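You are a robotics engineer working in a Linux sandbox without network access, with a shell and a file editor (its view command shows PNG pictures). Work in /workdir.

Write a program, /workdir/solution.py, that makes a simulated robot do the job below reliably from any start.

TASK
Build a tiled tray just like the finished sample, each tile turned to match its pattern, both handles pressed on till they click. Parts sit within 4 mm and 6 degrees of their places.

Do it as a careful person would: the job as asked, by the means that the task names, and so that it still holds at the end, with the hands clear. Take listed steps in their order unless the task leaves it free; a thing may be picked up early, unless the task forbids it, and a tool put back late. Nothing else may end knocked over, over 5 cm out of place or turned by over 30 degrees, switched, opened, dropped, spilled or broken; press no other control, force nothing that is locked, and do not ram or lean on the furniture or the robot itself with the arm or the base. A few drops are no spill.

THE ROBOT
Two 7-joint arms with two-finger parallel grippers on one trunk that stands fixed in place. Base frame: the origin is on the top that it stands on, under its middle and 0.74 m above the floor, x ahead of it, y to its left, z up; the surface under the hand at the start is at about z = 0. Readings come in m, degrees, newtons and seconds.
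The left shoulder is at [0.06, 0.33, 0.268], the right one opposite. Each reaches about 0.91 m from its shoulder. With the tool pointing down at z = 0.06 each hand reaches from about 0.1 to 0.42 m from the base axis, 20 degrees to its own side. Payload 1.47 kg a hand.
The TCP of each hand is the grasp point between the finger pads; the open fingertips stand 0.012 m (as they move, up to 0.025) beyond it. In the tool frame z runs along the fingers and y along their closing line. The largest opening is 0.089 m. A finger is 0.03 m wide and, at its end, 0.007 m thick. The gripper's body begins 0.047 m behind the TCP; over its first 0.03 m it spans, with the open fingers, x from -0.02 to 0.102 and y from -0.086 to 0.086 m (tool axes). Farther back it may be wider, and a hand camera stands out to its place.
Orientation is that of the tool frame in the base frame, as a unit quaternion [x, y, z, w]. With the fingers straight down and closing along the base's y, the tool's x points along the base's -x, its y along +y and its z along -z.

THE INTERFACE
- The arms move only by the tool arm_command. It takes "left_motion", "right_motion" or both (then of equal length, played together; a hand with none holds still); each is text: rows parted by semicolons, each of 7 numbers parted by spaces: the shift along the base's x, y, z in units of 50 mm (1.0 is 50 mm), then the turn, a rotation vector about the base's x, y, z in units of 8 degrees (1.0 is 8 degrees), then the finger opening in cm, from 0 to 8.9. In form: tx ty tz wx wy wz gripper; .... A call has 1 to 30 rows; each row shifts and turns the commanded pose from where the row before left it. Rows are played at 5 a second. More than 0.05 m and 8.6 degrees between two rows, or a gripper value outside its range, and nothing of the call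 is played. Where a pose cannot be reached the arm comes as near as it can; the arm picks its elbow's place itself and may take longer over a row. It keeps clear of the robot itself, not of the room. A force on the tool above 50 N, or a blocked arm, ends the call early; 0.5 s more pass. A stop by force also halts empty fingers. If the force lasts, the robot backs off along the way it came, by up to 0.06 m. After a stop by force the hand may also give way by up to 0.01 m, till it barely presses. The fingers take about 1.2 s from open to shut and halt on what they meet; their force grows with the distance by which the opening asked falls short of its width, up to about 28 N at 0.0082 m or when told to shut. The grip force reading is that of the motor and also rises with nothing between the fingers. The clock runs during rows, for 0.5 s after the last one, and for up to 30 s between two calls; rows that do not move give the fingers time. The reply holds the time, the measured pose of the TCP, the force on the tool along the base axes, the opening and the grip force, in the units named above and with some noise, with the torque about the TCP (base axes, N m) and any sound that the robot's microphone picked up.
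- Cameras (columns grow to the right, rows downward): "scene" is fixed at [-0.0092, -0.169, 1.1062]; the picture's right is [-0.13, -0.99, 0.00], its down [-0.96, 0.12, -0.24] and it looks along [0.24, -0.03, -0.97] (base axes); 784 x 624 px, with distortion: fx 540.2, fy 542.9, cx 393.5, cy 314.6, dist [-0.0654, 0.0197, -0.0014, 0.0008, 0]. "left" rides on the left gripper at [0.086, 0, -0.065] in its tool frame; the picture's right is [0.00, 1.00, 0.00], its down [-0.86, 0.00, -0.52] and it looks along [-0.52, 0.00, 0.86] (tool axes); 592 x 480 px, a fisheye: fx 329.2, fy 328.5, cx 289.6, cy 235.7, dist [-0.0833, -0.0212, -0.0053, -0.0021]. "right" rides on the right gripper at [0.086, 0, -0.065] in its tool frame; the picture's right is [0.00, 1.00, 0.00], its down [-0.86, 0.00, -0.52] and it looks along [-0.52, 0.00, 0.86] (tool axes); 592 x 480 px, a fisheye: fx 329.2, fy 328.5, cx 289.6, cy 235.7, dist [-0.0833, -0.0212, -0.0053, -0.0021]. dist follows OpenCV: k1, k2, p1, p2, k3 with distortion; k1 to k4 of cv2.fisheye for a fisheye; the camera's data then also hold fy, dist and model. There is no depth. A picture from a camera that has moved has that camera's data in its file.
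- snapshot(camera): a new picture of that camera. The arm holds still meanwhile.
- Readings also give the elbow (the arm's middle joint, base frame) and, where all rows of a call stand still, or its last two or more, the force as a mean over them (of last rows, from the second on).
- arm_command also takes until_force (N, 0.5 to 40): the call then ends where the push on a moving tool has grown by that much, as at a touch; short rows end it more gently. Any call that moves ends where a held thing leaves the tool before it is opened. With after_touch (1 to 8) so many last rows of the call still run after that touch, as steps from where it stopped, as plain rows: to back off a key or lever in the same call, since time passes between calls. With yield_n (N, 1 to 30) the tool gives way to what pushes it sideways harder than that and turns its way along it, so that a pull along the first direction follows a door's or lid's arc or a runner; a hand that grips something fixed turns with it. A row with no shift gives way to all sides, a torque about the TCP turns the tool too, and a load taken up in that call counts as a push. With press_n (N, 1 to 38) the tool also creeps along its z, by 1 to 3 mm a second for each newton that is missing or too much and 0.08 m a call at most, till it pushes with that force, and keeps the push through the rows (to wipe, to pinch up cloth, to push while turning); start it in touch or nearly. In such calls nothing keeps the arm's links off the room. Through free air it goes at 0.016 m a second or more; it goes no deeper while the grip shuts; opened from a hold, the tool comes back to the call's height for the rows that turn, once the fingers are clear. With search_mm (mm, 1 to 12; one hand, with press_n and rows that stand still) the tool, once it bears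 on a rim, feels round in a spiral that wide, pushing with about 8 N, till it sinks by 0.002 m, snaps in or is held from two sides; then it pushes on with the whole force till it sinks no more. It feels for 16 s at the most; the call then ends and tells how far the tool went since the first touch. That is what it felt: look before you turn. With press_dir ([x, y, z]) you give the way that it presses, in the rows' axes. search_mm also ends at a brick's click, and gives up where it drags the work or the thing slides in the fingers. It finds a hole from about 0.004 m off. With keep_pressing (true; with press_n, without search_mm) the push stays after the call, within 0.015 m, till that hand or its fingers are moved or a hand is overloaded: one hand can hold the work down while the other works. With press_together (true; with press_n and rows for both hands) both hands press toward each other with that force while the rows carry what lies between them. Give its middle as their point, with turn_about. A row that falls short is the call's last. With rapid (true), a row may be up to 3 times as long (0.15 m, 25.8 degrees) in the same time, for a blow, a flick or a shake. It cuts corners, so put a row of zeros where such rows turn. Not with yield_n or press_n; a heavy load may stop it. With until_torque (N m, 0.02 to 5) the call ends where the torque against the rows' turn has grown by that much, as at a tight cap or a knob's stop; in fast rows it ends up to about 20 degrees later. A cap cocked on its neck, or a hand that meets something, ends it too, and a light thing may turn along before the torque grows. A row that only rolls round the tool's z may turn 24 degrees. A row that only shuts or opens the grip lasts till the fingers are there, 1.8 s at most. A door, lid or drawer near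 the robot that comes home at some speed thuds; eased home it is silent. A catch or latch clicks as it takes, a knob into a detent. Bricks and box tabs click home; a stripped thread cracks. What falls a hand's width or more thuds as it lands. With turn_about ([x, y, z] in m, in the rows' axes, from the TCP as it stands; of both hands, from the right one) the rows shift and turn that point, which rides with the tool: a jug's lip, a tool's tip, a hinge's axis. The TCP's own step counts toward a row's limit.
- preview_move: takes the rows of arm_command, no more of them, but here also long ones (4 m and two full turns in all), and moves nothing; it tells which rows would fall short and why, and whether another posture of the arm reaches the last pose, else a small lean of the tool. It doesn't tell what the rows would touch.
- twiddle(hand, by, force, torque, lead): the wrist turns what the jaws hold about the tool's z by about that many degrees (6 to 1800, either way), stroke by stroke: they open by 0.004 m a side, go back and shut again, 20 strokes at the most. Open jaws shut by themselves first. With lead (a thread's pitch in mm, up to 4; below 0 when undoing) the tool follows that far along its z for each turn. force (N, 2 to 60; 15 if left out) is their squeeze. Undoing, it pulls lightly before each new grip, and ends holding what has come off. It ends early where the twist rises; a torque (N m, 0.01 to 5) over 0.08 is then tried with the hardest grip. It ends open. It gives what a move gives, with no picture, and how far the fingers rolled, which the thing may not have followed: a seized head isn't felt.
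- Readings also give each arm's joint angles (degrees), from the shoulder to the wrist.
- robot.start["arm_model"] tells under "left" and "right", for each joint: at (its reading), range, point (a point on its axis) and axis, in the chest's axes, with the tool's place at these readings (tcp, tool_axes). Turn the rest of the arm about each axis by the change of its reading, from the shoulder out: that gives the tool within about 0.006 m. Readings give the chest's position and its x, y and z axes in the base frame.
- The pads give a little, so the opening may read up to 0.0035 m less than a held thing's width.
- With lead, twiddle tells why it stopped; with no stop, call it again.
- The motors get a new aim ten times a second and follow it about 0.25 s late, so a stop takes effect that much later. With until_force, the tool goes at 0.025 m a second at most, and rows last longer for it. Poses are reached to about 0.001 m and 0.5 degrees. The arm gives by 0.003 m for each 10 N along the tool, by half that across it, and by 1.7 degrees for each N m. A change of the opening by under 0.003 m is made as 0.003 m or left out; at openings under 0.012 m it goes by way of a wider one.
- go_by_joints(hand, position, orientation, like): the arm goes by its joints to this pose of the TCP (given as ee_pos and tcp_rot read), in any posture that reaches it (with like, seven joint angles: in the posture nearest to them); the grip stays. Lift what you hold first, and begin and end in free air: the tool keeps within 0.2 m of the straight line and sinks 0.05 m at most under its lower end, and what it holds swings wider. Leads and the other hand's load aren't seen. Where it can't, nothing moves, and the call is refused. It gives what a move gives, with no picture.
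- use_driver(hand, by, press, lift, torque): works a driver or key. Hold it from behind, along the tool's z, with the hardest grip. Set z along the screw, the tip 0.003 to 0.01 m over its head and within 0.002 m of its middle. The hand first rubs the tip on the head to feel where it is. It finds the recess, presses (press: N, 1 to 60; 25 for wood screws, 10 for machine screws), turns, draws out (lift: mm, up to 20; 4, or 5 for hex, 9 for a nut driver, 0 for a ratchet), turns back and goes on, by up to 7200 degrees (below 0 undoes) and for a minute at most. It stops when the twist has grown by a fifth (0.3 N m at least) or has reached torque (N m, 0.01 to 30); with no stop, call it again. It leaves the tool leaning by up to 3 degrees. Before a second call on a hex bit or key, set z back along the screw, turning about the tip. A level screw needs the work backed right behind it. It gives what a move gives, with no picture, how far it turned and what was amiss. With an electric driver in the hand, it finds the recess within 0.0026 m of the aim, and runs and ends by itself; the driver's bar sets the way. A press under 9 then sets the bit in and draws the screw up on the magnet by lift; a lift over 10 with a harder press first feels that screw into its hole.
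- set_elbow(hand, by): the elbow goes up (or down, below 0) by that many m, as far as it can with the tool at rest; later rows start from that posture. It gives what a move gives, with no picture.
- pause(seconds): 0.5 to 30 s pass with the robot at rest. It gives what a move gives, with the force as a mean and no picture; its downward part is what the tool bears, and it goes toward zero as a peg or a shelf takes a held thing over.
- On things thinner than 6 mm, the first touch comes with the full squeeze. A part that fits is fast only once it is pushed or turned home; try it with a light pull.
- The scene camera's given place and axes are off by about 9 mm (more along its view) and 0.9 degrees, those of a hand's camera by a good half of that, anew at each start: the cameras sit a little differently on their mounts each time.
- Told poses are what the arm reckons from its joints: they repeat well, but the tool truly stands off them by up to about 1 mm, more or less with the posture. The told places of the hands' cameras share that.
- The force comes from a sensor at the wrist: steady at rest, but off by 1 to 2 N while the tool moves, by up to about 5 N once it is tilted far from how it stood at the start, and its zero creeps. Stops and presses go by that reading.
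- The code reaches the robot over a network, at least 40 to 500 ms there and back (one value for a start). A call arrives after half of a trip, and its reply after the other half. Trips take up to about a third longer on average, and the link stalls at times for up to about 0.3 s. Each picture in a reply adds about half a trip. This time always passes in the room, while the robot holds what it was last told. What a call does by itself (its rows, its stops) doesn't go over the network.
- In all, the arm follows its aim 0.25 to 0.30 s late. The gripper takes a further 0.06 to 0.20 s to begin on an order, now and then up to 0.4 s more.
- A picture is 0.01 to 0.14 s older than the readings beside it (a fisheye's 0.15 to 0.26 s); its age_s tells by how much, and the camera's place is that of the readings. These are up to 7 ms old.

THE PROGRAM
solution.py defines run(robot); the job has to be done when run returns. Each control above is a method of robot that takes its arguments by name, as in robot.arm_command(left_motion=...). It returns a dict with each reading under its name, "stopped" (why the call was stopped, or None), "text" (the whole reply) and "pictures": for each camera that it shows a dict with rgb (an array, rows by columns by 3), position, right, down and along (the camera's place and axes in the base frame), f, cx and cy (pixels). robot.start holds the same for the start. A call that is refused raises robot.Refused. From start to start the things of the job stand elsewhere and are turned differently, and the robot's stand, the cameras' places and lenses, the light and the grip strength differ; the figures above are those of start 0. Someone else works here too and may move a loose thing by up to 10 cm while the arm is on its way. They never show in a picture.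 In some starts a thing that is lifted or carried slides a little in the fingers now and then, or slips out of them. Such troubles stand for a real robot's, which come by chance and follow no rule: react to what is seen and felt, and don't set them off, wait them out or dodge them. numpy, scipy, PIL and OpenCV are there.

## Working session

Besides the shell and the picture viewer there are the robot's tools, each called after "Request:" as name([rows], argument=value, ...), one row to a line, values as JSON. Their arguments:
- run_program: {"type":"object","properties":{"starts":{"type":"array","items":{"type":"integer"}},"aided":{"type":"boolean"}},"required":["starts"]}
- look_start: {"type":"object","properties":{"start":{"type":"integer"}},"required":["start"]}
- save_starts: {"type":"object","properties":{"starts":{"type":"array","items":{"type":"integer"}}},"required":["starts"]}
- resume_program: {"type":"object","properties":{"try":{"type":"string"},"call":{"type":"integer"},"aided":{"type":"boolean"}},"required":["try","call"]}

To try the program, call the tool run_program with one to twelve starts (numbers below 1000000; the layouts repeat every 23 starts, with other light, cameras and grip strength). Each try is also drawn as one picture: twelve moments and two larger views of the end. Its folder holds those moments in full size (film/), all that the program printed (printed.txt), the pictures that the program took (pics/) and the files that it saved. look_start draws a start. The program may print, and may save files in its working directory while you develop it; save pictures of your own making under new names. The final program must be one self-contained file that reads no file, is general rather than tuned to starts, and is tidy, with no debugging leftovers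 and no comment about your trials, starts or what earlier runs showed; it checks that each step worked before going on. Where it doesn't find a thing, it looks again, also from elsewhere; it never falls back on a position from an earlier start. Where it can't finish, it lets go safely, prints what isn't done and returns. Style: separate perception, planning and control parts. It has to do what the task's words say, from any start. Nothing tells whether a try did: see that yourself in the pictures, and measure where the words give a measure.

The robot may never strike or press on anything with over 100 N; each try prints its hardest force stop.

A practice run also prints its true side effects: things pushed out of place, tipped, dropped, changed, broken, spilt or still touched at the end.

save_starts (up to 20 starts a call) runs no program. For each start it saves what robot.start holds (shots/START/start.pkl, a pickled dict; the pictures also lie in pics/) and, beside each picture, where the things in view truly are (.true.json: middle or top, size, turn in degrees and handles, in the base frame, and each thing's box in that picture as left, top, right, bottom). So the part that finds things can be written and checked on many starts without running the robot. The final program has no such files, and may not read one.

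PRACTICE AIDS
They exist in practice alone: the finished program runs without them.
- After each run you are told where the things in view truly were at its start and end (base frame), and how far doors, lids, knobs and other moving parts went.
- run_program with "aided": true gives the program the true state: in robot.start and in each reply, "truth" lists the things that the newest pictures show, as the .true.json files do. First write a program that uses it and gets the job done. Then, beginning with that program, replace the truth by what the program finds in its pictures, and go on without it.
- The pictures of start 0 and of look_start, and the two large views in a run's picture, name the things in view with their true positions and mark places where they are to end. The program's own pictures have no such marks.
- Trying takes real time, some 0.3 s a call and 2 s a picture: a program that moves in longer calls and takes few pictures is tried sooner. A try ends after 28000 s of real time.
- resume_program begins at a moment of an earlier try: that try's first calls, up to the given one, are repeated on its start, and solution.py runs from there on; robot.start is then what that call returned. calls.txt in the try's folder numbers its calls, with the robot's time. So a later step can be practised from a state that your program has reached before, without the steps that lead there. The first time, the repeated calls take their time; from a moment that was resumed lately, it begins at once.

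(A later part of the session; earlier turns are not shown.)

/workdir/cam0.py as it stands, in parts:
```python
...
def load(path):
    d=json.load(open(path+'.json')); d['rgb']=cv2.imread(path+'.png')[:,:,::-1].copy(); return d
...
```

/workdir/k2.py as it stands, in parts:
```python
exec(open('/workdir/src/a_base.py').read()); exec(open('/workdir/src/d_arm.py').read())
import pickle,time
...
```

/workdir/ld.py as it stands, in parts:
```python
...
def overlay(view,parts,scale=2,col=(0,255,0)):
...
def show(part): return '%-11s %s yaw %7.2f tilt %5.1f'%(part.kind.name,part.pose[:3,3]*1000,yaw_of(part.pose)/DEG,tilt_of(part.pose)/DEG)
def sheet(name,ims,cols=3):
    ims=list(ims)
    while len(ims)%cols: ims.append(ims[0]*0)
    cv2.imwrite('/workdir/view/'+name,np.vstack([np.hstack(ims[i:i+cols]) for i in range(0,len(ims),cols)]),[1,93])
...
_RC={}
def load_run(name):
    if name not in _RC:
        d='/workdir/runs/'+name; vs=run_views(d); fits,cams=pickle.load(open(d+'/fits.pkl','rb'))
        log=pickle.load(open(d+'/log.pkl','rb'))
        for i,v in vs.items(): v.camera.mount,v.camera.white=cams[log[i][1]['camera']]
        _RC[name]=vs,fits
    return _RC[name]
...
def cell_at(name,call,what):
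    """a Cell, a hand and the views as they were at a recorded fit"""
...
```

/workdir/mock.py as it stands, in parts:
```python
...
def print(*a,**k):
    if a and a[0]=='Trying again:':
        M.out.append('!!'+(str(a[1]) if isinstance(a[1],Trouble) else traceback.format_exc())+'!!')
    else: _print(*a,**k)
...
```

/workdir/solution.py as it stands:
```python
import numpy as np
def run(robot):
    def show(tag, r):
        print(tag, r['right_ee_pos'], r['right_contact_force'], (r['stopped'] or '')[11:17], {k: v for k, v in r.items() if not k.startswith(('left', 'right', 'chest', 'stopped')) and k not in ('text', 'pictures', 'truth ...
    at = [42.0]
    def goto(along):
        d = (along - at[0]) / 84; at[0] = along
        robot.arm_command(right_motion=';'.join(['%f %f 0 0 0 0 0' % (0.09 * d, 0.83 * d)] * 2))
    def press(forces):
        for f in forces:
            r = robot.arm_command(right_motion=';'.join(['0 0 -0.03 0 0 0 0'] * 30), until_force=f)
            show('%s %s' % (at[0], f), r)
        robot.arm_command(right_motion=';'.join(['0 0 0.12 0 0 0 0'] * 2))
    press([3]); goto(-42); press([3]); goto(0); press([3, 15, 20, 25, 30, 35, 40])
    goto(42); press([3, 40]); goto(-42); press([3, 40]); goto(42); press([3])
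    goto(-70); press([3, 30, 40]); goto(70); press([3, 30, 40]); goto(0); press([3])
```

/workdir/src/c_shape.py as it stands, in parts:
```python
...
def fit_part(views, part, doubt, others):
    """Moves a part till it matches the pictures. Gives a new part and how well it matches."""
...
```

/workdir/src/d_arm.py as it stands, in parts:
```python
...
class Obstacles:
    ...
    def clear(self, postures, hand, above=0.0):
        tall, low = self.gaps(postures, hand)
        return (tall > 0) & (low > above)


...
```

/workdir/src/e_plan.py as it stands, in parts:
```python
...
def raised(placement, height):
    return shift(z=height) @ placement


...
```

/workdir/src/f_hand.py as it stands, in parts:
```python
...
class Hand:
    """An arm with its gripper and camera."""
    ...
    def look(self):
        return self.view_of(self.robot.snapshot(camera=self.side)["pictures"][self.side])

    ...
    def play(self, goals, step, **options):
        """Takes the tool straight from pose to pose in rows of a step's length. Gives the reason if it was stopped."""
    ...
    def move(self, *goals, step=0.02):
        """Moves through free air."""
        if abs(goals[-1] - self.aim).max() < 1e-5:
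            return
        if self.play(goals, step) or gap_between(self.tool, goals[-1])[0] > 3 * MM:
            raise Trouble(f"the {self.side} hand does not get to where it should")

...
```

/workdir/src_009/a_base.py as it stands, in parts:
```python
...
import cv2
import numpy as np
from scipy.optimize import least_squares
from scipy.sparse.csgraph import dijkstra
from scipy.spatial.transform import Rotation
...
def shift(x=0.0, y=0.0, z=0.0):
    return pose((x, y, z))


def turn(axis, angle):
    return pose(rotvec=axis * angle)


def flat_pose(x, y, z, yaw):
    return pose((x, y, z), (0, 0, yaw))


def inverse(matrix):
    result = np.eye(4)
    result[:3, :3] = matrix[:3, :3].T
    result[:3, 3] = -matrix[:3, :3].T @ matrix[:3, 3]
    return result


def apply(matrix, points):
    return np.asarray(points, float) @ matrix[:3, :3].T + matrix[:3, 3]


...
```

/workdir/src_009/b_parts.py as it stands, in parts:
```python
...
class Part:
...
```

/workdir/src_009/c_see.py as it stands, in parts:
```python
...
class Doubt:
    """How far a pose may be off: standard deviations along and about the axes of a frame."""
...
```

View /workdir/view/a.jpg

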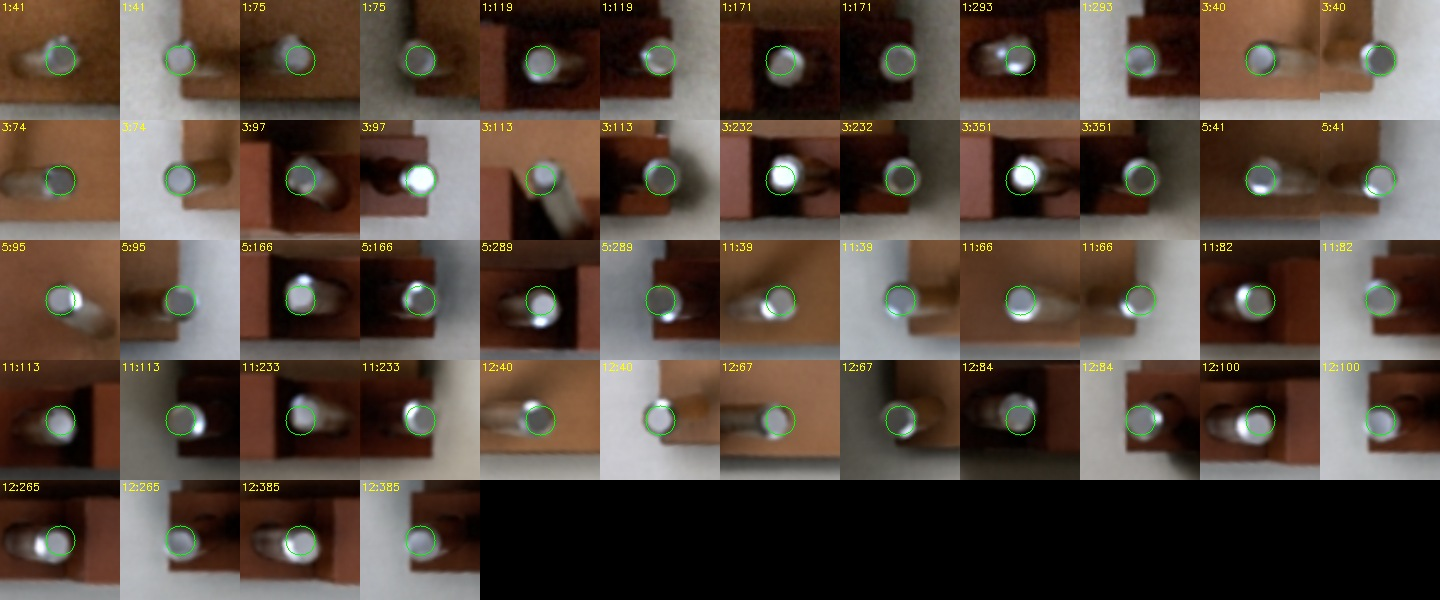

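```bash
cd /workdir && grep -n "#9[2-9] \|#10[0-7] " -A2 runs/010_start12/trace.txt | grep -v '^--' | cut -c1-175 | head -40; grep -n "^PICK" runs/010_start12/trace.txt | cut -c1-150
```

```text
151:   #92 t155 arm r p[380.9  30.5  96.1] q[ 35  14  14 124  -5  43  95] F[0.3, 0.2, 0.4] w28.1/0   
152:   #93 t158 go_ r p[ 303.  -360.5   85.6] q[ -4 -32  -5 172  -4  40  -6] F[0.3, 0.2, 0.4] w28.1/0 offlike 0  
153:   #94 snap 27
154-       fit_loose <pick m1.00 short rail [ 303.29 -360.12    9.56] y1.34 t0.0 moved [0.56 0.67 0.32]
155:   #95 t160 arm r p[ 303.6 -359.5   52.8] q[ -3 -24  -5 174  -4  30  -6] F[0.0, -0.1, 0.6] w28.1/0   
156:   #96 t161 arm r p[ 303.9 -359.7   31. ] q[ -3 -17  -5 174  -4  23  -6] F[0.2, 0.4, 0.4] w28.1/0 {'until_force': 4}  
157-       feel <come_down [ 0.11  0.41 -0.25] [-0.12 -0.01  0.03]
158:   #97 t163 arm r p[ 303.9 -359.7   30.9] q[ -3 -17  -5 174  -4  23  -6] F[0.1, 0.1, 0.5] w16.0/25   
159:   #98 t164 arm r p[ 303.7 -359.3   86.1] q[ -3 -32  -4 172  -4  40  -6] F[0.1, 0.0, 0.0] w16.0/25   
160-MOUNT 
161:   #99 t167 go_ r p[ 206.4 -153.7   93.4] q[ 46 -39   6 174   5  45 -90] F[0.2, -0.1, 0.0] w16.0/25 offlike 0  
162:   #100 snap 28
163-       fit_part <measure_held m1.00 moved [-0.54  0.17 -0.25] [ 0.31 -0.1   0.11]
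164-       fit_part <measure_held m1.00 moved [-0.51  0.23 -0.02] [0.01 0.02 0.1 ]
165:   #101 t168 arm r p[ 257.8 -109.5   93.7] q[ 43 -20   5 162   3  38 -90] F[0.0, 0.0, -0.1] w16.0/25   
166:   #102 snap 29
167-       fit_outlines <fit_tray m0.88 moved [ 1.23 -0.3  -0.24] 0.08
168:   #103 t169 arm r p[ 231.1 -128.8   69.3] q[ 45 -23   6 169   4  34 -90] F[0.3, 0.1, -0.1] w16.0/25   
169:   #104 t173 arm r p[ 231.9 -128.5   59.6] q[ 45 -20   6 169   4  31 -90] F[-0.1, 0.3, 1.3] w16.0/24 {'until_force': 2.5} stopped in row 13 (right hand): TOUCH 
170-       feel <slip_on_pins [0.36 0.42 5.42] [-0.26 -0.02  0.19]
171:   #105 t174 arm r p[ 231.1 -129.    86. ] q[ 45 -27   5 168   4  39 -90] F[0.2, 0.1, 0.0] w16.0/25   
172:   #106 t175 arm r p[ 206.8 -153.4   93.5] q[ 46 -39   6 174   5  45 -90] F[0.1, 0.4, 0.1] w16.0/25   
173:   #107 snap 30
174-       fit_part <measure_held m1.00 moved [0.01 0.02 0.09] [ 0.03 -0.   -0.1 ]
175-       fit_part <measure_held m1.00 moved [ 0.   -0.    0.02] [ 0.   -0.02 -0.08]
56:PICK right long rail [ 326.17 -289.69    9.27] y3.25 t0.0 cost 0.8 tilt 0 roll 0 along -26 open 28
97:PICK right long rail [ 318.66 -223.94    9.85] y0.05 t0.0 cost 0.9 tilt 0 roll 0 along -26 open 28
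123:PICK right short rail [ 471.96 -511.59    9.9 ] y46.05 t0.0 cost 0.8 tilt 0 roll 0 along -1 open 28
150:PICK right short rail [ 302.73 -360.8     9.24] y1.31 t0.0 cost 1.8 tilt 0 roll 0 along -1 open 28
349:PICK right short rail [ 430.71 -330.75    9.37] y89.89 t0.0 cost 1.7 tilt 0 roll 0 along -1 open 28
403:PICK right short rail [ 343.16 -209.29   23.94] y90.65 t12.3 cost 1.9 tilt 12 roll 0 along -1 open 28
434:PICK right short rail [ 430.2  -330.94    9.29] y89.95 t0.0 cost 1.3 tilt 0 roll 0 along -1 open 28
634:PICK right short rail [ 425.46 -395.62    9.06] y169.83 t0.0 cost 2.3 tilt 0 roll 0 along -1 open 28
```

```bash
cd /workdir && cat > x4.py <<'E'

np.set_printoptions(precision=1, suppress=True, linewidth=170)
def run(robot):
    readings = dict(robot.start)
    hand = Hand(robot, 'right', readings); hand.opening = 0.006
    top = raised(hand.tool, -9.3 * MM)      # the rail's underside is at the pin's top
    hand.look()
    for end in (1, -1):
        hole = shift(end * 84.5 * MM, 0, 0.02)
        tilt = hole @ turn(Y, -end * 3 * DEG) @ inverse(hole)
        print('end', end)
        for dx in np.arange(-3, 4) * 0.7:
            line = ''
            for dy in np.arange(-4, 5) * 0.7:
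                at = top @ shift(dx * MM, dy * MM) @ tilt
                hand.move(raised(at, 2.5 * MM), step=0.004)
                hand.play([raised(at, -4.5 * MM)], MM, until_force=2.5)
                p = (inverse(top @ hole) @ hand.tool @ hole)[:3, 3] / MM
                line += ' (%4.1f %4.1f %4.1f)' % tuple(p)
                hand.move(raised(at, 2.5 * MM), step=0.004)
            print(line)
    hand.look()
E
cat src/[a-f]_*.py x4.py > solution.py
```

```text
(no output)
```

Request:
resume_program(try="010_start12", call=103)

```text
start 12: the program crashed; ended at 617 s after 373 calls; force stops 0; side effects: tt end0 is still touched; picture: runs/013_start12/film.png
truly, at the start (base frame, m): tray bottom middle [0.297, -0.049, 0.02], turned -141.0 degrees; corner tile middle [0.285, 0.248, 0.013], turned -87.0 degrees; border tile middle [0.2, 0.248, 0.013], turned -4.0 degrees; border tile middle [0.455, 0.248, 0.013], turned -180.0 degrees; corner tile middle [0.457, 0.337, 0.013], turned -1.0 degrees; border tile middle [0.37, 0.335, 0.013], turned -91.0 degrees; flower tile middle [0.285, 0.161, 0.013], turned 0.0 degrees; flower tile middle [0.37, 0.248, 0.013], turned 3.0 degrees; border tile middle [0.205, 0.34, 0.013], turned -93.0 degrees; corner tile middle [0.288, 0.341, 0.013], turned 0.0 degrees; border tile middle [0.199, 0.159, 0.013], turned 89.0 degrees; border tile middle [0.455, 0.161, 0.013], turned -177.0 degrees; corner tile middle [0.371, 0.16, 0.013], turned 6.0 degrees; long rail middle [0.318, -0.224, 0.01], turned 0.0 degrees; short rail middle [0.303, -0.36, 0.01], turned 2.0 degrees; long rail middle [0.326, -0.288, 0.01], turned -177.0 degrees
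truly, at the end (base frame, m): tray bottom middle [0.305, -0.05, 0.02], turned -133.0 degrees; corner tile middle [0.285, 0.248, 0.013], turned -87.0 degrees; border tile middle [0.2, 0.248, 0.013], turned -4.0 degrees; border tile middle [0.455, 0.248, 0.013], turned -180.0 degrees; corner tile middle [0.457, 0.337, 0.013], turned -1.0 degrees; border tile middle [0.37, 0.335, 0.013], turned -91.0 degrees; flower tile middle [0.285, 0.161, 0.013], turned 0.0 degrees; flower tile middle [0.37, 0.248, 0.013], turned 3.0 degrees; border tile middle [0.205, 0.34, 0.013], turned -93.0 degrees; corner tile middle [0.288, 0.341, 0.013], turned 0.0 degrees; border tile middle [0.199, 0.159, 0.013], turned 89.0 degrees; border tile middle [0.455, 0.161, 0.013], turned -177.0 degrees; corner tile middle [0.371, 0.16, 0.013], turned 6.0 degrees; long rail middle [0.367, -0.108, 0.018], turned -133.0 degrees; short rail middle [0.233, -0.128, 0.047], turned 137.0 degrees; long rail middle [0.244, 0.008, 0.018], turned -133.0 degrees
 0.6) (-2.7  1.5  0.8) (-2.6  1.6  0.8) (-2.7  2.5  1.0) (-2.8  3.5  1.2)
 (-1.9 -2.4  1.2) (-2.3 -1.2  1.1) (-1.8 -0.9  1.4) (-2.4 -0.2  1.6) (-1.5  0.5  1.9) (-2.2  1.5  1.6) (-1.6  2.3  1.9) (-2.4  2.6  2.1) (-2.0  3.0  1.9)
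 (-1.1 -2.6  2.3) (-1.3 -1.5  2.3) (-1.1 -0.9  2.5) (-1.5 -0.4  2.4) (-1.4  0.6  2.6) (-1.4  0.9  2.7) (-2.2  1.7  2.8) (-1.9  3.0  2.6) (-1.0  3.3  2.5)
 (-0.5 -2.1  3.0) (-0.8 -1.7  3.2) (-0.6 -0.6  3.4) (-0.7 -0.3  3.6) (-1.2  0.7  3.4) (-0.6  1.0  4.1) (-0.6  1.4  4.0) (-1.2  2.8  3.3) (-1.0  3.1  3.5)
 (-0.0 -2.2  3.5) (-0.4 -1.7  3.5) (-0.4 -0.5  4.2) (-0.4 -0.3  5.4) (-0.4  0.5  5.0) (-0.2  1.1  4.5) (-0.3  1.5  4.0) (-0.3  2.7  4.0) (-0.3  3.3  3.8)
 ( 0.6 -2.1  3.8) ( 0.5 -1.7  4.0) ( 0.0 -0.9  4.5) ( 0.0 -0.0  4.7) ( 0.3  0.8  5.8) (-0.1  1.0  4.8) ( 0.4  2.9  4.2) ( 0.3  2.8  4.2) ( 0.2  3.5  4.1)
 ( 1.0 -1.3  4.4) ( 0.5 -1.2  4.3) ( 0.6 -0.8  4.3) ( 0.4  0.2  4.4) ( 0.9  1.3  4.6) ( 0.8  1.6  4.4) ( 0.5  2.7  4.4) ( 0.6  3.2  4.4) ( 0.7  3.5  4.4)
end -1
 (-3.6 -2.9 -2.8) (-3.8 -2.3 -2.7) (-3.7 -0.7 -3.0) (-4.0 -0.5 -2.5) (-3.6  0.4 -2.8) (-3.7  0.4 -2.1) (-3.5  2.1 -2.0) (-3.8  1.7 -2.0) (-3.6  3.2 -1.8)
 (-3.1 -2.8 -1.6) (-3.5 -2.0 -1.4) (-2.7 -1.2 -1.5) (-3.2 -0.8 -1.2) (-3.5 -0.1 -1.1) (-3.1  1.4 -1.2) (-3.1  1.3 -1.3) (-3.4  2.0 -1.3) (-3.3  3.6 -1.1)
 (-2.4 -3.2 -1.3) (-2.8 -2.0 -0.8) (-1.9 -1.6 -1.0) (-2.5 -0.7 -0.7) (-2.8 -0.0 -0.6) (-2.5  1.1 -0.6) (-3.0  1.5 -0.6) (-2.9  2.2 -0.5) (-2.9  3.0 -0.4)
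 (-2.1 -2.1 -0.3) (-1.5 -2.1 -0.0) (-2.2 -1.7  0.1) (-1.6 -0.5  0.1) (-2.1  0.2  0.1) (-2.0  1.6  0.1) (-2.2  1.6  0.2) (-2.5  2.5  0.3) (-1.9  3.4  0.3)
 (-1.1 -1.9  1.3) (-1.1 -1.9  1.3) (-1.7 -1.1  0.9) (-2.0 -0.5  0.9) (-1.3 -0.1  1.5) (-1.9  0.6  0.9) (-1.1  1.5  0.8) (-1.5  2.3  1.0) (-1.7  3.0  1.3)
 (-0.8 -2.8  1.2) (-0.9 -2.0  2.1) (-0.6 -0.9  4.5) (-1.1 -0.3  2.2) (-1.0 -0.1  2.1) (-0.9  1.0  1.4) (-1.3  1.3  1.6) (-0.7  2.2  1.4) (-1.0  3.4  1.4)
Traceback (most recent call last):
  File "solution.py", line 1473, in run
    hand.move(raised(at, 2.5 * MM), step=0.004)
    ~~~~~~~~~^^^^^^^^^^^^^^^^^^^^^^^^^^^^^^^^^^
  File "solution.py", line 1426, in move
    raise Trouble(f"the {self.side} hand does not get to where it should")
<run_path>.Trouble: the right hand does not get to where it should
```

```bash
cd /workdir && head -3 runs/013_start12/printed.txt; cat > x4.py <<'E'

np.set_printoptions(precision=1, suppress=True, linewidth=170)
def run(robot):
    readings = dict(robot.start)
    hand = Hand(robot, 'right', readings); hand.opening = 0.006
    top = raised(hand.tool, -9.3 * MM)      # the rail's underside is at the pin's top
    hand.look()
    for end in (-1, 1):
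        hole = shift(end * 84.5 * MM, 0, 0.02)
        tilt = hole @ turn(Y, -end * 4 * DEG) @ inverse(hole)
        print('end', end)
        for dx in (0, -0.8, 0.8):
            line = ''
            for dy in np.arange(-3, 4) * 0.7:
                at = top @ shift(dx * MM, dy * MM) @ tilt
                hand.move(raised(at, 4.5 * MM), step=0.004)
                stopped = hand.play([raised(at, -7 * MM)], 0.6 * MM, until_force=1.5)
                p = (inverse(top @ hole) @ hand.tool @ hole)[:3, 3] / MM
                line += ' (%4.1f %4.1f %4.1f%s)' % (*p, ' ' if stopped else '*')
                hand.move(raised(at, 4.5 * MM), step=0.004)
            print(line)
    hand.look()
E
cat src/[a-f]_*.py x4.py > solution.py
```

```text
end 1
 (-2.9 -2.1  0.2) (-2.4 -1.7  0.4) (-2.3 -1.3  0.3) (-2.9 -0.4  0.6) (-2.4  0.7  0.6) (-2.7  1.5  0.8) (-2.6  1.6  0.8) (-2.7  2.5  1.0) (-2.8  3.5  1.2)
 (-1.9 -2.4  1.2) (-2.3 -1.2  1.1) (-1.8 -0.9  1.4) (-2.4 -0.2  1.6) (-1.5  0.5  1.9) (-2.2  1.5  1.6) (-1.6  2.3  1.9) (-2.4  2.6  2.1) (-2.0  3.0  1.9)
```

Request:
resume_program(try="010_start12", call=103)

```text
start 12: the program ran to its end; ended at 367 s after 128 calls; force stops 0; side effects: tt end0 is still touched; picture: runs/014_start12/film.png
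truly, at the start (base frame, m): tray bottom middle [0.297, -0.049, 0.02], turned -141.0 degrees; corner tile middle [0.285, 0.248, 0.013], turned -87.0 degrees; border tile middle [0.2, 0.248, 0.013], turned -4.0 degrees; border tile middle [0.455, 0.248, 0.013], turned -180.0 degrees; corner tile middle [0.457, 0.337, 0.013], turned -1.0 degrees; border tile middle [0.37, 0.335, 0.013], turned -91.0 degrees; flower tile middle [0.285, 0.161, 0.013], turned 0.0 degrees; flower tile middle [0.37, 0.248, 0.013], turned 3.0 degrees; border tile middle [0.205, 0.34, 0.013], turned -93.0 degrees; corner tile middle [0.288, 0.341, 0.013], turned 0.0 degrees; border tile middle [0.199, 0.159, 0.013], turned 89.0 degrees; border tile middle [0.455, 0.161, 0.013], turned -177.0 degrees; corner tile middle [0.371, 0.16, 0.013], turned 6.0 degrees; long rail middle [0.318, -0.224, 0.01], turned 0.0 degrees; short rail middle [0.303, -0.36, 0.01], turned 2.0 degrees; long rail middle [0.326, -0.288, 0.01], turned -177.0 degrees
truly, at the end (base frame, m): tray bottom middle [0.306, -0.05, 0.02], turned -133.0 degrees; corner tile middle [0.285, 0.248, 0.013], turned -87.0 degrees; border tile middle [0.2, 0.248, 0.013], turned -4.0 degrees; border tile middle [0.455, 0.248, 0.013], turned -180.0 degrees; corner tile middle [0.457, 0.337, 0.013], turned -1.0 degrees; border tile middle [0.37, 0.335, 0.013], turned -91.0 degrees; flower tile middle [0.285, 0.161, 0.013], turned 0.0 degrees; flower tile middle [0.37, 0.248, 0.013], turned 3.0 degrees; border tile middle [0.205, 0.34, 0.013], turned -93.0 degrees; corner tile middle [0.288, 0.341, 0.013], turned 0.0 degrees; border tile middle [0.199, 0.159, 0.013], turned 89.0 degrees; border tile middle [0.455, 0.161, 0.013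], turned -177.0 degrees; corner tile middle [0.371, 0.16, 0.013], turned 6.0 degrees; long rail middle [0.367, -0.107, 0.018], turned -133.0 degrees; short rail middle [0.234, -0.127, 0.05], turned 137.0 degrees; long rail middle [0.244, 0.008, 0.018], turned -133.0 degrees
end -1
 (-0.3 -1.7  1.2 ) (-0.6 -1.7  1.2 ) (-0.2 -1.0  7.8*) (-0.5 -0.2  0.9 ) (-1.1  0.5  0.5 ) (-0.1  1.2  0.2 ) (-0.8  1.8  0.4 )
 (-1.6 -2.1  0.8 ) (-0.9 -1.2  1.2 ) (-1.5 -0.5  0.9 ) (-1.1 -0.4  1.5 ) (-1.7  0.8  0.8 ) (-1.6  1.2  1.0 ) (-1.8  2.3  1.0 )
 (-0.1 -1.6  7.5*) ( 0.3 -1.7  7.7*) (-0.4 -1.0  2.3 ) ( 0.0  0.4  0.7 ) (-0.5  1.0  1.3 ) ( 0.1  2.1  1.2 ) ( 0.1  2.5  1.5 )
end 1
 (-0.8 -1.4 -0.7 ) (-0.2 -0.7 -0.1 ) (-1.0  0.2 -0.8 ) (-0.6  0.6 -0.4 ) (-1.0  1.3 -0.5 ) (-0.8  2.3 -0.9 ) (-0.6  2.9 -0.6 )
 (-1.5 -0.7 -0.5 ) (-1.7 -0.3 -0.5 ) (-1.8  0.0 -0.5 ) (-1.4  1.2 -0.4 ) (-1.4  1.3 -0.3 ) (-2.1  2.1 -0.2 ) (-1.7  3.1 -0.0 )
 (-0.3 -0.7  1.6 ) (-0.2 -0.7  7.7*) (-0.2  0.1  8.0*) ( 0.1  0.7  0.8 ) (-0.6  1.1  0.4 ) ( 0.1  2.4  0.1 ) (-0.7  3.1  0.3 )
```

```bash
cd /workdir && for r in 5 12; do grep -B7 'Trying again: the right hand does not' runs/010_start$r/trace.txt | cut -c1-230; done; python -c "
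import pickle; print(pickle.load(open('/workdir/shots/0/start.pkl','rb'))['arm_model']['right']['range'])"
```

```text
       feel <slip_on_pins [-0.96  1.27  4.78] [0.02 0.01 0.04]
   #365 t708 arm r p[ 406.8 -315.4   87.1] q[ -9  -9  12 152   3  37 148] F[-0.5, -0.5, -1.0] w15.8/23   
   #366 t709 arm r p[ 426.1 -345.6   94.2] q[-12  -6  10 148   2  38 144] F[-0.5, -0.5, -0.9] w15.8/24   
   #367 snap 105
       fit_part <measure_held m1.00 moved [-0.06  0.   -0.57] [-0.19 -0.45 -0.02]
       fit_part <measure_held m1.00 moved [ 0.01 -0.04 -0.01] [-0.01  0.01 -0.01]
   #368 t712 arm r p[ 395.2 -284.2   94.3] q[ -7 -12  15 154   5  38 151] F[-0.3, -0.4, -0.6] w15.8/23   
>>> Trying again: the right hand does not get to where it should
   #343 t501 arm r p[ 258.6 -112.4   94.1] q[ 44 -21   4 162   2  39 -90] F[-0.5, -0.1, 0.1] w16.0/25   
   #344 snap 100
       fit_outlines <fit_tray m0.89 moved [ 0.15 -0.09 -0.41] 0.04
   #345 t503 arm r p[ 232.  -131.4   69.6] q[ 46 -24   3 170   3  34 -91] F[-0.3, -0.4, -0.1] w16.0/25   
   #346 t506 arm r p[ 232.1 -131.8   60.7] q[ 46 -21   4 170   3  31 -90] F[-0.8, -0.5, 1.3] w16.0/25 {'until_force': 2.5} stopped in row 13 (right hand): TOUCH 
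       feel <slip_on_pins [-0.65 -2.5   6.06] [-0.06 -0.16 -0.21]
   #347 t507 arm r p[ 231.7 -132.1   86.2] q[ 46 -28   4 169   3  39 -90] F[-0.4, -0.2, -0.1] w16.0/24   
>>> Trying again: the right hand does not get to where it should
[[-175.0, 175.0], [-116.0, 118.0], [-175.0, 175.0], [-3.0, 181.0], [-175.0, 175.0], [-95.0, 178.0], [-175.0, 175.0]]
```

```bash
cd /workdir && for r in 1 3 12; do echo == $r; grep -B6 'Trying again: the tray is no\|Trying again: could not' runs/010_start$r/trace.txt | cut -c1-200; done
```

```text
== 1
   #483 snap 140
       fit_part <measure_held m1.00 moved [-0.02  0.01 -0.36] [ 0.04 -0.07 -0.04]
       fit_part <measure_held m1.00 moved [-0.    0.01 -0.02] [-0.    0.02 -0.03]
   #484 t681 arm r p[ 269.6 -145.1   95.3] q[ 42 -25  -1 165  -1  40 -89] F[0.7, -0.2, -0.4] w16.0/24   
   #485 snap 141
       fit_outlines <fit_tray m0.56 moved [ 1.88 -2.56  0.15] 4.20
>>> Trying again: the tray is no longer where it was
--
       take_stock <g missing ['tray bottom']
          rack [  0.  245.8   0. ] y0.00 t0.0
          tray bottom [325.76 -91.27   8.  ] y-24.69 t19.4
          long rail [236.16  62.43  16.12] y-24.69 t19.4
          long rail [ 414.52 -245.46   18.75] y-24.69 t19.4
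          short rail [ 442.77 -145.5    12.42] y120.08 t19.4
>>> Trying again: could not find: tray bottom
== 3
   #478 snap 139
       fit_part <measure_held m1.00 moved [0.01 0.01 0.09] [ 0.15 -0.2  -0.06]
       fit_part <measure_held m1.00 moved [0.01 0.04 0.01] [ 0.01 -0.02 -0.05]
   #479 t768 arm r p[ 296.3 -103.3   93.6] q[  43  -14    1  156    0   38 -127] F[-0.6, -0.2, -0.4] w16.0/27   
   #480 snap 140
       fit_outlines <fit_tray m0.29 moved [ 4.96 -0.84 -0.03] -1.64
>>> Trying again: the tray is no longer where it was
--
       take_stock <g missing ['tray bottom']
          rack [  0.   247.71   0.  ] y0.00 t0.0
          tray bottom [303.48 -19.48   8.  ] y128.89 t71.3
          long rail [ 96.28 -28.4   23.15] y128.89 t71.3
          long rail [508.02 -11.79  -0.74] y128.89 t71.3
          short rail [264.25  26.89   6.77] y-177.69 t71.3
>>> Trying again: could not find: tray bottom
== 12
       take_stock <g missing ['tray bottom']
          rack [  0.   256.51   0.  ] y0.00 t0.0
          tray bottom [309.19 -46.91   8.  ] y48.64 t9.1
          long rail [261.26  -0.54  18.01] y48.64 t9.1
          long rail [357.12 -93.24  17.74] y48.64 t9.1
          short rail [364.65  16.1   18.01] y135.96 t9.1
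>>> Trying again: could not find: tray bottom
```

```bash
cd /workdir && python - <<'E'
import re
s=open('src/a_base.py').read()
a=s.index('def inverse(matrix):'); b=s.index('def apply(')
s=s[:a]+s[b:]
s=s.replace("import numpy as np\n","import numpy as np\nfrom numpy.linalg import inv as inverse\n")
open('src/a_base.py','w').write(s)
E
sed -n 256,285p runs/010_start4/trace.txt | cut -c1-190; grep -n "PICK right handle\|fit_loose <set_down" runs/010_start{4,5,11}/trace.txt | cut -c1-170
```

```text
FILL handle [-109.5    0. ] cpu 32
SHIFT_ASIDE 
PICK right handle [ 444.22 -530.01    9.69] y-2.27 t87.0 cost 5.3 tilt 13 roll -100 along -1 open 23
   #148 t280 arm r p[419.3 -81.7 126.6] q[  -3    2   38  133   -2   45 -138] F[0.4, 0.3, 0.2] w22.8/0   
   #149 t284 go_ r p[ 444.5 -525.5   83.9] q[  3   5 -26 140 -19  32  -5] F[0.2, -0.1, -0.1] w22.8/0 offlike 7  
   #150 snap 36
       fit_loose <pick m0.86 handle [ 442.39 -531.33   10.09] y-2.63 t87.0 moved [-1.84 -1.31  0.4 ]
   #151 t286 arm r p[ 443.4 -527.    50.6] q[  2  10 -26 141 -18  26  -5] F[-0.1, 0.3, 0.2] w22.8/0   
   #152 t288 arm r p[ 443.1 -526.9   28.5] q[  1  14 -25 141 -16  22  -5] F[-0.1, 0.2, 0.1] w22.8/0 {'until_force': 4}  
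       feel <come_down [-0.07  0.05 -0.67] [ 0.02 -0.05  0.21]
   #153 t290 arm r p[ 443.2 -526.8   29. ] q[  1  14 -25 141 -16  22  -5] F[0.0, 0.4, 1.3] w12.5/28   
   #154 t291 arm r p[ 442.5 -526.9   84. ] q[  2   5 -26 140 -19  32  -5] F[-0.1, 0.2, -1.0] w11.8/28   
   #155 snap 37
       fit_part <measure_held m1.00 moved [ 0.43 -0.3  -3.03] [-5.97 -4.84 -0.26]
       fit_part <measure_held m0.88 moved [ 0.21 -0.2   0.06] [-0.45 -0.08  0.11]
SET_DOWN 
   #156 t295 go_ r p[ 382.3 -267.1  108.1] q[ 17 -16  -8 155   1  41  52] F[0.2, 0.2, -0.9] w11.8/28 offlike 2  
   #157 t297 go_ r p[ 348.6 -416.1   99.8] q[ 25  22  -4 135 -46  89  72] F[-0.1, 0.1, -1.0] w11.8/28 offlike 1  
   #158 t299 arm r p[ 348.6 -415.3   70.3] q[ 25  28  -4 134 -46  86  74] F[0.1, 0.2, -0.8] w11.8/28   
   #159 t302 arm r p[ 348.7 -415.7   46.6] q[ 24  32  -4 132 -47  84  76] F[-0.4, 0.0, 0.8] w11.8/28 {'until_force': 5} stopped in row 9 (right hand): TOUCH 
       feel <set_down [ 0.27 -0.21  2.75] [-0.17  0.02  0.02]
   #160 t303 arm r p[ 348.2 -416.5   47.5] q[ 24  32  -4 132 -47  84  76] F[-0.9, -1.4, 3.7] w17.9/0   
   #161 t305 arm r p[ 358.4 -387.5   54. ] q[ 26  33  -3 128 -44  88  75] F[0.1, 0.1, -0.1] w18.2/0   
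   #162 t306 arm r p[ 358.2 -388.    87.2] q[ 27  27  -3 130 -44  91  73] F[-0.2, 0.1, 0.1] w18.2/0   
   #163 t308 go_ r p[ 367.3 -388.9  175.9] q[ -2 -22   0 147 -15  63 126] F[0.0, 0.2, 0.0] w18.2/0 offlike 1  
   #164 snap 38
   #165 t312 go_ r p[ 330.2 -425.6  185. ] q[-16 -35  -3 155  -2  60  12] F[0.0, 0.2, 0.0] w18.2/0 offlike 0  
   #166 snap 39
       fit_loose <set_down m0.24 handle [ 343.22 -433.15   39.89] y-19.56 t0.0 moved [ 1.03 -0.32 -0.11]
>>> Trying again: a handle did not stay as it was set down
runs/010_start4/trace.txt:175:PICK right handle [ 322.1  -401.39   40.19] y171.38 t0.0 cost 0.9 tilt 0 roll 0 along -1 open 23
runs/010_start4/trace.txt:258:PICK right handle [ 444.22 -530.01    9.69] y-2.27 t87.0 cost 5.3 tilt 13 roll -100 along -1 open 23
runs/010_start4/trace.txt:284:       fit_loose <set_down m0.24 handle [ 343.22 -433.15   39.89] y-19.56 t0.0 moved [ 1.03 -0.32 -0.11]
runs/010_start4/trace.txt:329:PICK right handle [ 332.56 -462.77    9.78] y-19.23 t87.0 cost 3.8 tilt 8 roll -79 along -1 open 23
runs/010_start4/trace.txt:355:       fit_loose <set_down m0.19 handle [ 361.01 -382.66   40.01] y-91.32 t0.0 moved [ 5.38 -0.42  0.01]
runs/010_start4/trace.txt:399:PICK right handle [ 357.22 -411.61    9.54] y97.54 t87.0 cost 4.1 tilt 8 roll -79 along -17 open 23
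runs/010_start4/trace.txt:425:       fit_loose <set_down m0.20 handle [ 353.92 -376.8    40.  ] y-50.76 t0.0 moved [-1.4   5.23 -0.  ]
runs/010_start4/trace.txt:469:PICK right handle [ 356.49 -364.96    9.1 ] y-74.61 t87.0 cost 4.1 tilt 8 roll -79 along -1 open 23
runs/010_start4/trace.txt:495:       fit_loose <set_down m0.00 handle [ 342.13 -432.75   40.  ] y-19.88 t0.0 moved [0. 0. 0.]
runs/010_start4/trace.txt:540:PICK right handle [ 307.55 -460.12    9.75] y161.00 t87.0 cost 5.0 tilt 13 roll -100 along -1 open 23
runs/010_start4/trace.txt:566:       fit_loose <set_down m0.24 handle [ 357.73 -378.01   39.88] y-9.57 t0.0 moved [ 1.8   4.24 -0.12]
runs/010_start5/trace.txt:260:       fit_loose <set_down m0.98 corner tile [  -3.92 -695.11   10.07] y-54.64 t0.1 moved [-0.03 -0.84  1.07]
runs/010_start5/trace.txt:424:       fit_loose <set_down m1.00 short rail [ 579.11 -629.55    9.4 ] y60.25 t0.0 moved [-1.02  0.79 -0.6 ]
runs/010_start5/trace.txt:620:       fit_loose <set_down m1.00 short rail [ 320.42 -480.44   10.6 ] y15.21 t0.0 moved [ 0.05 -0.19  0.6 ]
runs/010_start5/trace.txt:731:PICK right handle [ 291.33 -622.37    9.79] y154.98 t87.0 cost 3.5 tilt 8 roll -79 along -1 open 23
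runs/010_start5/trace.txt:757:       fit_loose <set_down m0.19 handle [ 289.53 -523.56   39.96] y136.07 t0.0 moved [-0.36 -0.33 -0.04]
runs/010_start5/trace.txt:801:PICK right handle [ 265.62 -550.92    8.54] y-179.83 t87.0 cost 3.4 tilt 8 roll -79 along -1 open 23
runs/010_start5/trace.txt:827:       fit_loose <set_down m0.20 handle [ 280.36 -520.61   39.93] y137.86 t0.0 moved [-9.9   1.96 -0.07]
runs/010_start11/trace.txt:330:       fit_loose <set_down m1.00 short rail [ 407.97 -203.02    9.71] y-160.21 t0.0 moved [ 0.28  0.88 -0.29]
runs/010_start11/trace.txt:399:PICK right handle [ 398.82 -308.72    9.67] y175.42 t87.0 cost 3.3 tilt 8 roll -79 along -1 open 23
runs/010_start11/trace.txt:426:       fit_loose <set_down m0.27 handle [ 426.43 -268.72   39.98] y13.73 t0.0 moved [ 0.86 -3.   -0.02]
runs/010_start11/trace.txt:470:PICK right handle [ 415.59 -280.06    9.77] y13.71 t87.0 cost 3.5 tilt 8 roll -79 along -1 open 23
runs/010_start11/trace.txt:496:       fit_loose <set_down m0.17 handle [ 341.68 -222.06   39.98] y-21.21 t0.0 moved [-0.78  5.73 -0.02]
runs/010_start11/trace.txt:540:PICK right handle [ 369.36 -250.19    9.8 ] y-1.80 t87.0 cost 3.9 tilt 8 roll -79 along -1 open 23
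runs/010_start11/trace.txt:566:       fit_loose <set_down m0.20 handle [ 355.53 -275.33   39.94] y12.26 t0.0 moved [-0.3   2.51 -0.06]
runs/010_start11/trace.txt:610:PICK right handle [ 350.64 -245.27    9.35] y-28.81 t87.0 cost 3.7 tilt 8 roll -79 along -1 open 23
runs/010_start11/trace.txt:636:       fit_loose <set_down m0.21 handle [ 339.82 -221.49   40.01] y-23.32 t0.0 moved [-2.39  5.8   0.01]
```

```bash
cd /workdir && sed -n 329,356p runs/010_start4/trace.txt | cut -c1-190; sed -n 731,758p runs/010_start5/trace.txt | cut -c1-190;  sed -n 399,427p runs/010_start11/trace.txt | cut -c1-190
```

```text
PICK right handle [ 332.56 -462.77    9.78] y-19.23 t87.0 cost 3.8 tilt 8 roll -79 along -1 open 23
   #185 t351 arm r p[ 200.3 -132.7  254.4] q[ 40 -38  17 143   1  86 142] F[-0.1, 0.3, -0.4] w23.2/0   
   #186 t355 go_ r p[ 332.  -466.    84.3] q[-20 -16 -11 160   8  38 -18] F[-0.2, 0.0, 0.0] w23.2/0 offlike 1  
   #187 snap 48
       fit_loose <pick m0.83 handle [ 330.79 -463.87    9.91] y-19.75 t87.0 moved [-1.77 -1.1   0.13]
   #188 t357 arm r p[ 329.9 -466.8   51.1] q[-19 -10 -12 161  12  30 -21] F[0.0, 0.3, 0.0] w23.2/0   
   #189 t359 arm r p[ 330.5 -466.7   28.6] q[-17  -4 -13 161  17  25 -25] F[-0.1, 0.1, -0.2] w23.2/0 {'until_force': 4}  
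       feel <come_down [ 0.09 -0.07 -0.71] [ 0.02 -0.11  0.01]
   #190 t361 arm r p[ 330.7 -466.8   28.9] q[-17  -4 -13 161  17  25 -25] F[0.2, 0.3, 0.1] w11.0/28   
   #191 t362 arm r p[ 329.8 -466.8   84.1] q[-20 -16 -11 160   8  38 -17] F[0.1, 0.4, -1.2] w11.0/28   
   #192 snap 49
       fit_part <measure_held m1.00 moved [-0.27  0.16 -0.33] [ 0.96 -0.36 -0.  ]
       fit_part <measure_held m1.00 moved [-0.29  0.19 -0.01] [ 0.53  0.01 -0.04]
SET_DOWN 
   #193 t365 go_ r p[ 369.6 -441.2  109.6] q[-17 -16  -4 155   1  41  36] F[0.3, 0.2, -1.1] w11.0/28 offlike 2  
   #194 t368 go_ r p[ 374.  -386.3  100.3] q[-11  46   2  91  -1 118  91] F[-0.1, 0.4, -0.9] w11.0/28 offlike 2  
   #195 t369 arm r p[ 373.8 -386.5   70.2] q[-11  50   1  90  -1 115  91] F[0.0, 0.4, -0.6] w11.0/28   
   #196 t372 arm r p[ 373.5 -386.3   46.3] q[-11  53   1  89  -1 114  90] F[-0.4, 0.3, 0.7] w11.0/28 {'until_force': 5} stopped in row 9 (right hand): TOUCH 
       feel <set_down [ 0.21 -0.07  2.09] [0.02 0.18 0.26]
   #197 t373 arm r p[ 372.5 -386.2   47.9] q[-11  52   1  90  -1 113  90] F[-3.1, 0.8, 5.3] w18.2/0   
   #198 t375 arm r p[ 402.  -391.3   54.8] q[-10  57   1  80  -1 119  90] F[-0.1, 0.2, -0.6] w19.8/1   
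   #199 t376 arm r p[ 401.9 -391.5   87.7] q[-10  53   0  81   0 122  90] F[0.2, 0.5, -1.0] w19.8/0   
   #200 t378 go_ r p[ 381.1 -338.7  177.1] q[  0 -19   6 144 -11  64 131] F[-0.1, 0.0, 0.4] w19.4/0 offlike 2  {'heard': 'thud'}
   #201 snap 50
   #202 t382 go_ r p[ 343.1 -375.5  184.9] q[ -4 -35  -5 155  -3  60  24] F[0.1, 0.3, 0.0] w19.4/0 offlike 0  
   #203 snap 51
       fit_loose <set_down m0.19 handle [ 361.01 -382.66   40.01] y-91.32 t0.0 moved [ 5.38 -0.42  0.01]
>>> Trying again: a handle did not stay as it was set down
PICK right handle [ 291.33 -622.37    9.79] y154.98 t87.0 cost 3.5 tilt 8 roll -79 along -1 open 23
   #440 t866 arm r p[ 292.  -130.6   95.9] q[ 38 -19   3 160   1  38   7] F[-0.6, 0.0, -1.1] w22.0/0   
   #441 t869 go_ r p[ 292.6 -620.2   84.3] q[-45  -5  -4 151 -14  32 -12] F[-0.4, 0.0, -0.7] w22.0/0 offlike 3  
   #442 snap 124
       fit_loose <pick m0.82 handle [ 291.13 -622.1     9.98] y155.20 t87.0 moved [-0.2   0.27  0.19]
   #443 t872 arm r p[ 292.8 -619.8   51.7] q[-45   0  -4 152 -17  26 -10] F[-0.6, -0.3, -0.9] w22.0/0   
   #444 t874 arm r p[ 293.  -619.9   28.8] q[-45   5  -5 152 -19  21  -8] F[-0.6, -0.3, -1.0] w22.0/0 {'until_force': 4}  
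       feel <come_down [ 0.21 -0.04 -0.58] [ 0.14  0.   -0.1 ]
   #445 t876 arm r p[ 293.2 -619.9   29.1] q[-45   5  -5 152 -19  21  -8] F[-1.1, 0.6, 1.4] w11.2/28   
   #446 t878 arm r p[ 292.7 -619.6   84. ] q[-44  -5  -4 151 -14  32 -12] F[-0.7, -0.1, -2.1] w11.2/27   
   #447 snap 125
       fit_part <measure_held m0.99 moved [-0.17  0.33  2.46] [-0.85  1.57 -0.28]
       fit_part <measure_held m0.97 moved [ 0.04  0.1  -0.  ] [-0.41  0.01 -0.11]
SET_DOWN 
   #448 t881 go_ r p[ 145.6 -603.1  106.2] q[-70 -25  -2 163  -2  42 -56] F[-0.7, -0.6, -1.9] w11.2/28 offlike 2  
   #449 t883 go_ r p[ 278.5 -537.8  101. ] q[-82  22   1 134  47  90 -72] F[0.3, -0.1, -2.2] w11.2/28 offlike 1  
   #450 t885 arm r p[ 279.  -537.2   70.2] q[-81  28   1 133  47  88 -75] F[0.2, -0.1, -2.1] w11.2/28   
   #451 t888 arm r p[ 278.7 -537.8   46.7] q[-81  32   1 132  48  86 -77] F[0.2, 0.1, -0.8] w11.2/28 {'until_force': 5} stopped in row 9 (right hand): TOUCH 
       feel <set_down [ 0.11 -0.43  2.16] [ 0.04 -0.12  0.15]
   #452 t890 arm r p[ 279.5 -536.6   47.9] q[-81  32   1 132  48  85 -77] F[1.5, 1.6, 3.0] w18.4/0   
   #453 t891 arm r p[ 260.3 -559.9   54.3] q[-83  33   0 128  45  89 -76] F[0.2, 0.0, -1.8] w19.4/0   
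   #454 t893 arm r p[ 260.1 -559.5   88. ] q[-83  27  -1 130  44  92 -74] F[0.5, -0.1, -2.1] w19.4/0   
   #455 t895 go_ r p[ 265.  -567.   176.2] q[ -56  -22   -1  147   14   63 -125] F[0.1, -0.1, -1.1] w19.1/0 offlike 3  
   #456 snap 126
   #457 t899 go_ r p[ 277.2 -516.1  185.4] q[-43 -35   3 155   2  60 -12] F[-0.4, -0.3, -0.9] w19.1/0 offlike 0  
   #458 snap 127
       fit_loose <set_down m0.19 handle [ 289.53 -523.56   39.96] y136.07 t0.0 moved [-0.36 -0.33 -0.04]
>>> Trying again: a handle did not stay as it was set down
PICK right handle [ 398.82 -308.72    9.67] y175.42 t87.0 cost 3.3 tilt 8 roll -79 along -1 open 23
   #241 t372 arm r p[435.9  16.5  94.3] q[ 38  18   4 118  -2  44 -38] F[-0.3, 0.0, 0.2] w22.0/0   
   #242 t374 go_ r p[ 443.6 -218.7  129.3] q[ 26  -5 -11 140   0  45   8] F[0.1, -0.3, -0.2] w22.0/0 offlike 4  
   #243 t375 go_ r p[ 399.7 -306.4   83.6] q[ 19  -8 -12 153 -15  38  24] F[-0.4, 0.0, 0.2] w22.0/0 offlike 2  
   #244 snap 68
       fit_loose <pick m0.88 handle [ 398.17 -308.03    9.68] y176.36 t87.0 moved [-0.65  0.69  0.01]
   #245 t377 arm r p[ 398.6 -305.3   51.2] q[ 19  -3 -12 154 -16  31  24] F[-0.3, 0.1, 0.4] w22.0/0   
   #246 t379 arm r p[ 399.1 -304.9   28.5] q[ 19   2 -12 154 -16  26  25] F[-0.2, 0.1, 0.3] w22.0/0 {'until_force': 4}  
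       feel <come_down [ 0.18  0.45 -0.57] [0.19 0.11 0.07]
   #247 t380 arm r p[ 399.2 -304.9   28.7] q[ 19   2 -12 154 -16  26  25] F[-0.6, 0.0, 0.7] w11.2/28   
   #248 t382 arm r p[ 398.7 -305.2   83.8] q[ 19  -9 -12 153 -15  38  23] F[0.2, -0.1, -0.8] w11.2/28   
   #249 snap 69
       fit_part <measure_held m0.91 moved [0.41 0.37 2.97] [-0.91  1.47 -0.36]
       fit_part <measure_held m0.79 moved [0.55 0.29 0.07] [-0.17 -0.06 -0.38]
SET_DOWN 
   #250 t386 go_ r p[295.1 -99.  109.4] q[  46  -16   -1  155    0   41 -114] F[0.0, 0.1, -0.6] w11.2/28 offlike 1  
   #251 t388 go_ r p[ 421.3 -247.1  100.7] q[  52   29   -8  124  -50   89 -114] F[-0.2, 0.4, -1.4] w11.2/28 offlike 1  
   #252 t389 arm r p[ 421.6 -247.3   71.1] q[  52   34   -7  122  -50   87 -111] F[-0.3, 0.4, -1.0] w11.2/28   
   #253 t392 arm r p[ 422.2 -247.6   46.9] q[  51   38   -7  121  -50   85 -110] F[-0.3, 0.6, 0.7] w11.2/28 {'until_force': 5} stopped in row 9 (right hand): TOUCH 
       feel <set_down [1.18 0.04 2.17] [-0.13  0.27  0.1 ]
   #254 t393 arm r p[ 421.6 -249.4   47.7] q[  51   37   -7  121  -50   85 -110] F[-1.0, -1.7, 3.4] w18.5/0   
   #255 t395 arm r p[ 415.8 -219.    54.5] q[  53   38   -5  118  -48   89 -111] F[0.1, 0.5, -1.3] w19.6/0   
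   #256 t396 arm r p[ 415.7 -219.7   88.7] q[  53   33   -5  119  -48   91 -113] F[-0.2, 0.4, -1.1] w19.6/1   
   #257 t398 go_ r p[ 438.  -273.3  185. ] q[  26  -14  -16  139   -5   55 -138] F[-0.1, 0.3, 0.1] w19.1/0 offlike 2  
   #258 snap 70
   #259 t400 go_ r p[ 419.1 -278.4  184.6] q[ 20 -18 -11 142  -4  55 -49] F[0.2, 0.2, 0.3] w19.1/0 offlike 1  
   #260 snap 71
       fit_loose <set_down m0.27 handle [ 426.43 -268.72   39.98] y13.73 t0.0 moved [ 0.86 -3.   -0.02]
>>> Trying again: a handle did not stay as it was set down
```

```bash
cd /workdir && cat > t47.py <<'E'
exec(open('/workdir/ld.py').read())
ims=[]
for run,calls,hp in (('010_start4',None,None),('010_start11',None,None),('010_start5',None,None)):
    _RC.clear(); vs,fits=load_run(run); tr=open(f'runs/{run}/trace.txt').read()
    for m in list(re.finditer(r'#(\d+) snap \d+\n\s+fit_loose <pick m(\S+) handle \[(.*?)\] y(\S+) t87',tr))[:3]:
        c=int(m.group(1)); st=[cc for n,cc,f in fits if n=='take_stock' and cc<c][-1]
        cell,h,views=cell_at(run,st,'take_stock'); p=np.array(m.group(3).split(),float)*MM
        best=None
        for r in (87,-87):
            part=Part(HANDLE,flat_pose(*p,float(m.group(4))*DEG)@turn(X,r*DEG))
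            f,q=fit_part(views+[vs[c]],part,Doubt((2,2,4),(10,1,1)),cell.fixtures)
            if best is None or q>best[1]: best=f,q
        f,q=best; print(run,c,show(f),'m%.2f'%q,'socket z',apply(f.pose,[(.0845,0,-.032),(-.0845,0,-.032)])[:,2]*1000)
        if len(ims)<4: ims.append(overlay(vs[c],[f],1.3))
sheet('a.jpg',ims,2)
E
python t47.py
```

```text
010_start4 150 handle      [ 442.56 -531.78    7.02] yaw   -2.41 tilt  94.1 m0.90 socket z [9.   9.67]
010_start4 187 handle      [ 330.88 -463.53    6.89] yaw  -19.73 tilt  91.0 m0.82 socket z [7.32 7.56]
010_start4 223 handle      [ 356.01 -412.06    6.04] yaw   97.06 tilt  94.0 m0.92 socket z [8.43 8.06]
010_start11 244 handle      [ 398.25 -308.05    6.52] yaw  176.23 tilt  92.9 m0.90 socket z [8.05 8.17]
010_start11 280 handle      [ 416.24 -280.61    7.69] yaw   14.07 tilt  88.2 m0.99 socket z [6.38 7.01]
010_start11 316 handle      [ 369.12 -250.27    7.31] yaw   -1.69 tilt  89.6 m0.86 socket z [7.4  6.81]
010_start5 442 handle      [ 291.3  -622.12    8.13] yaw  155.05 tilt  91.4 m0.86 socket z [8.55 9.25]
010_start5 478 handle      [ 265.74 -550.82    7.05] yaw -179.88 tilt  91.5 m0.86 socket z [7.69 8.05]
```

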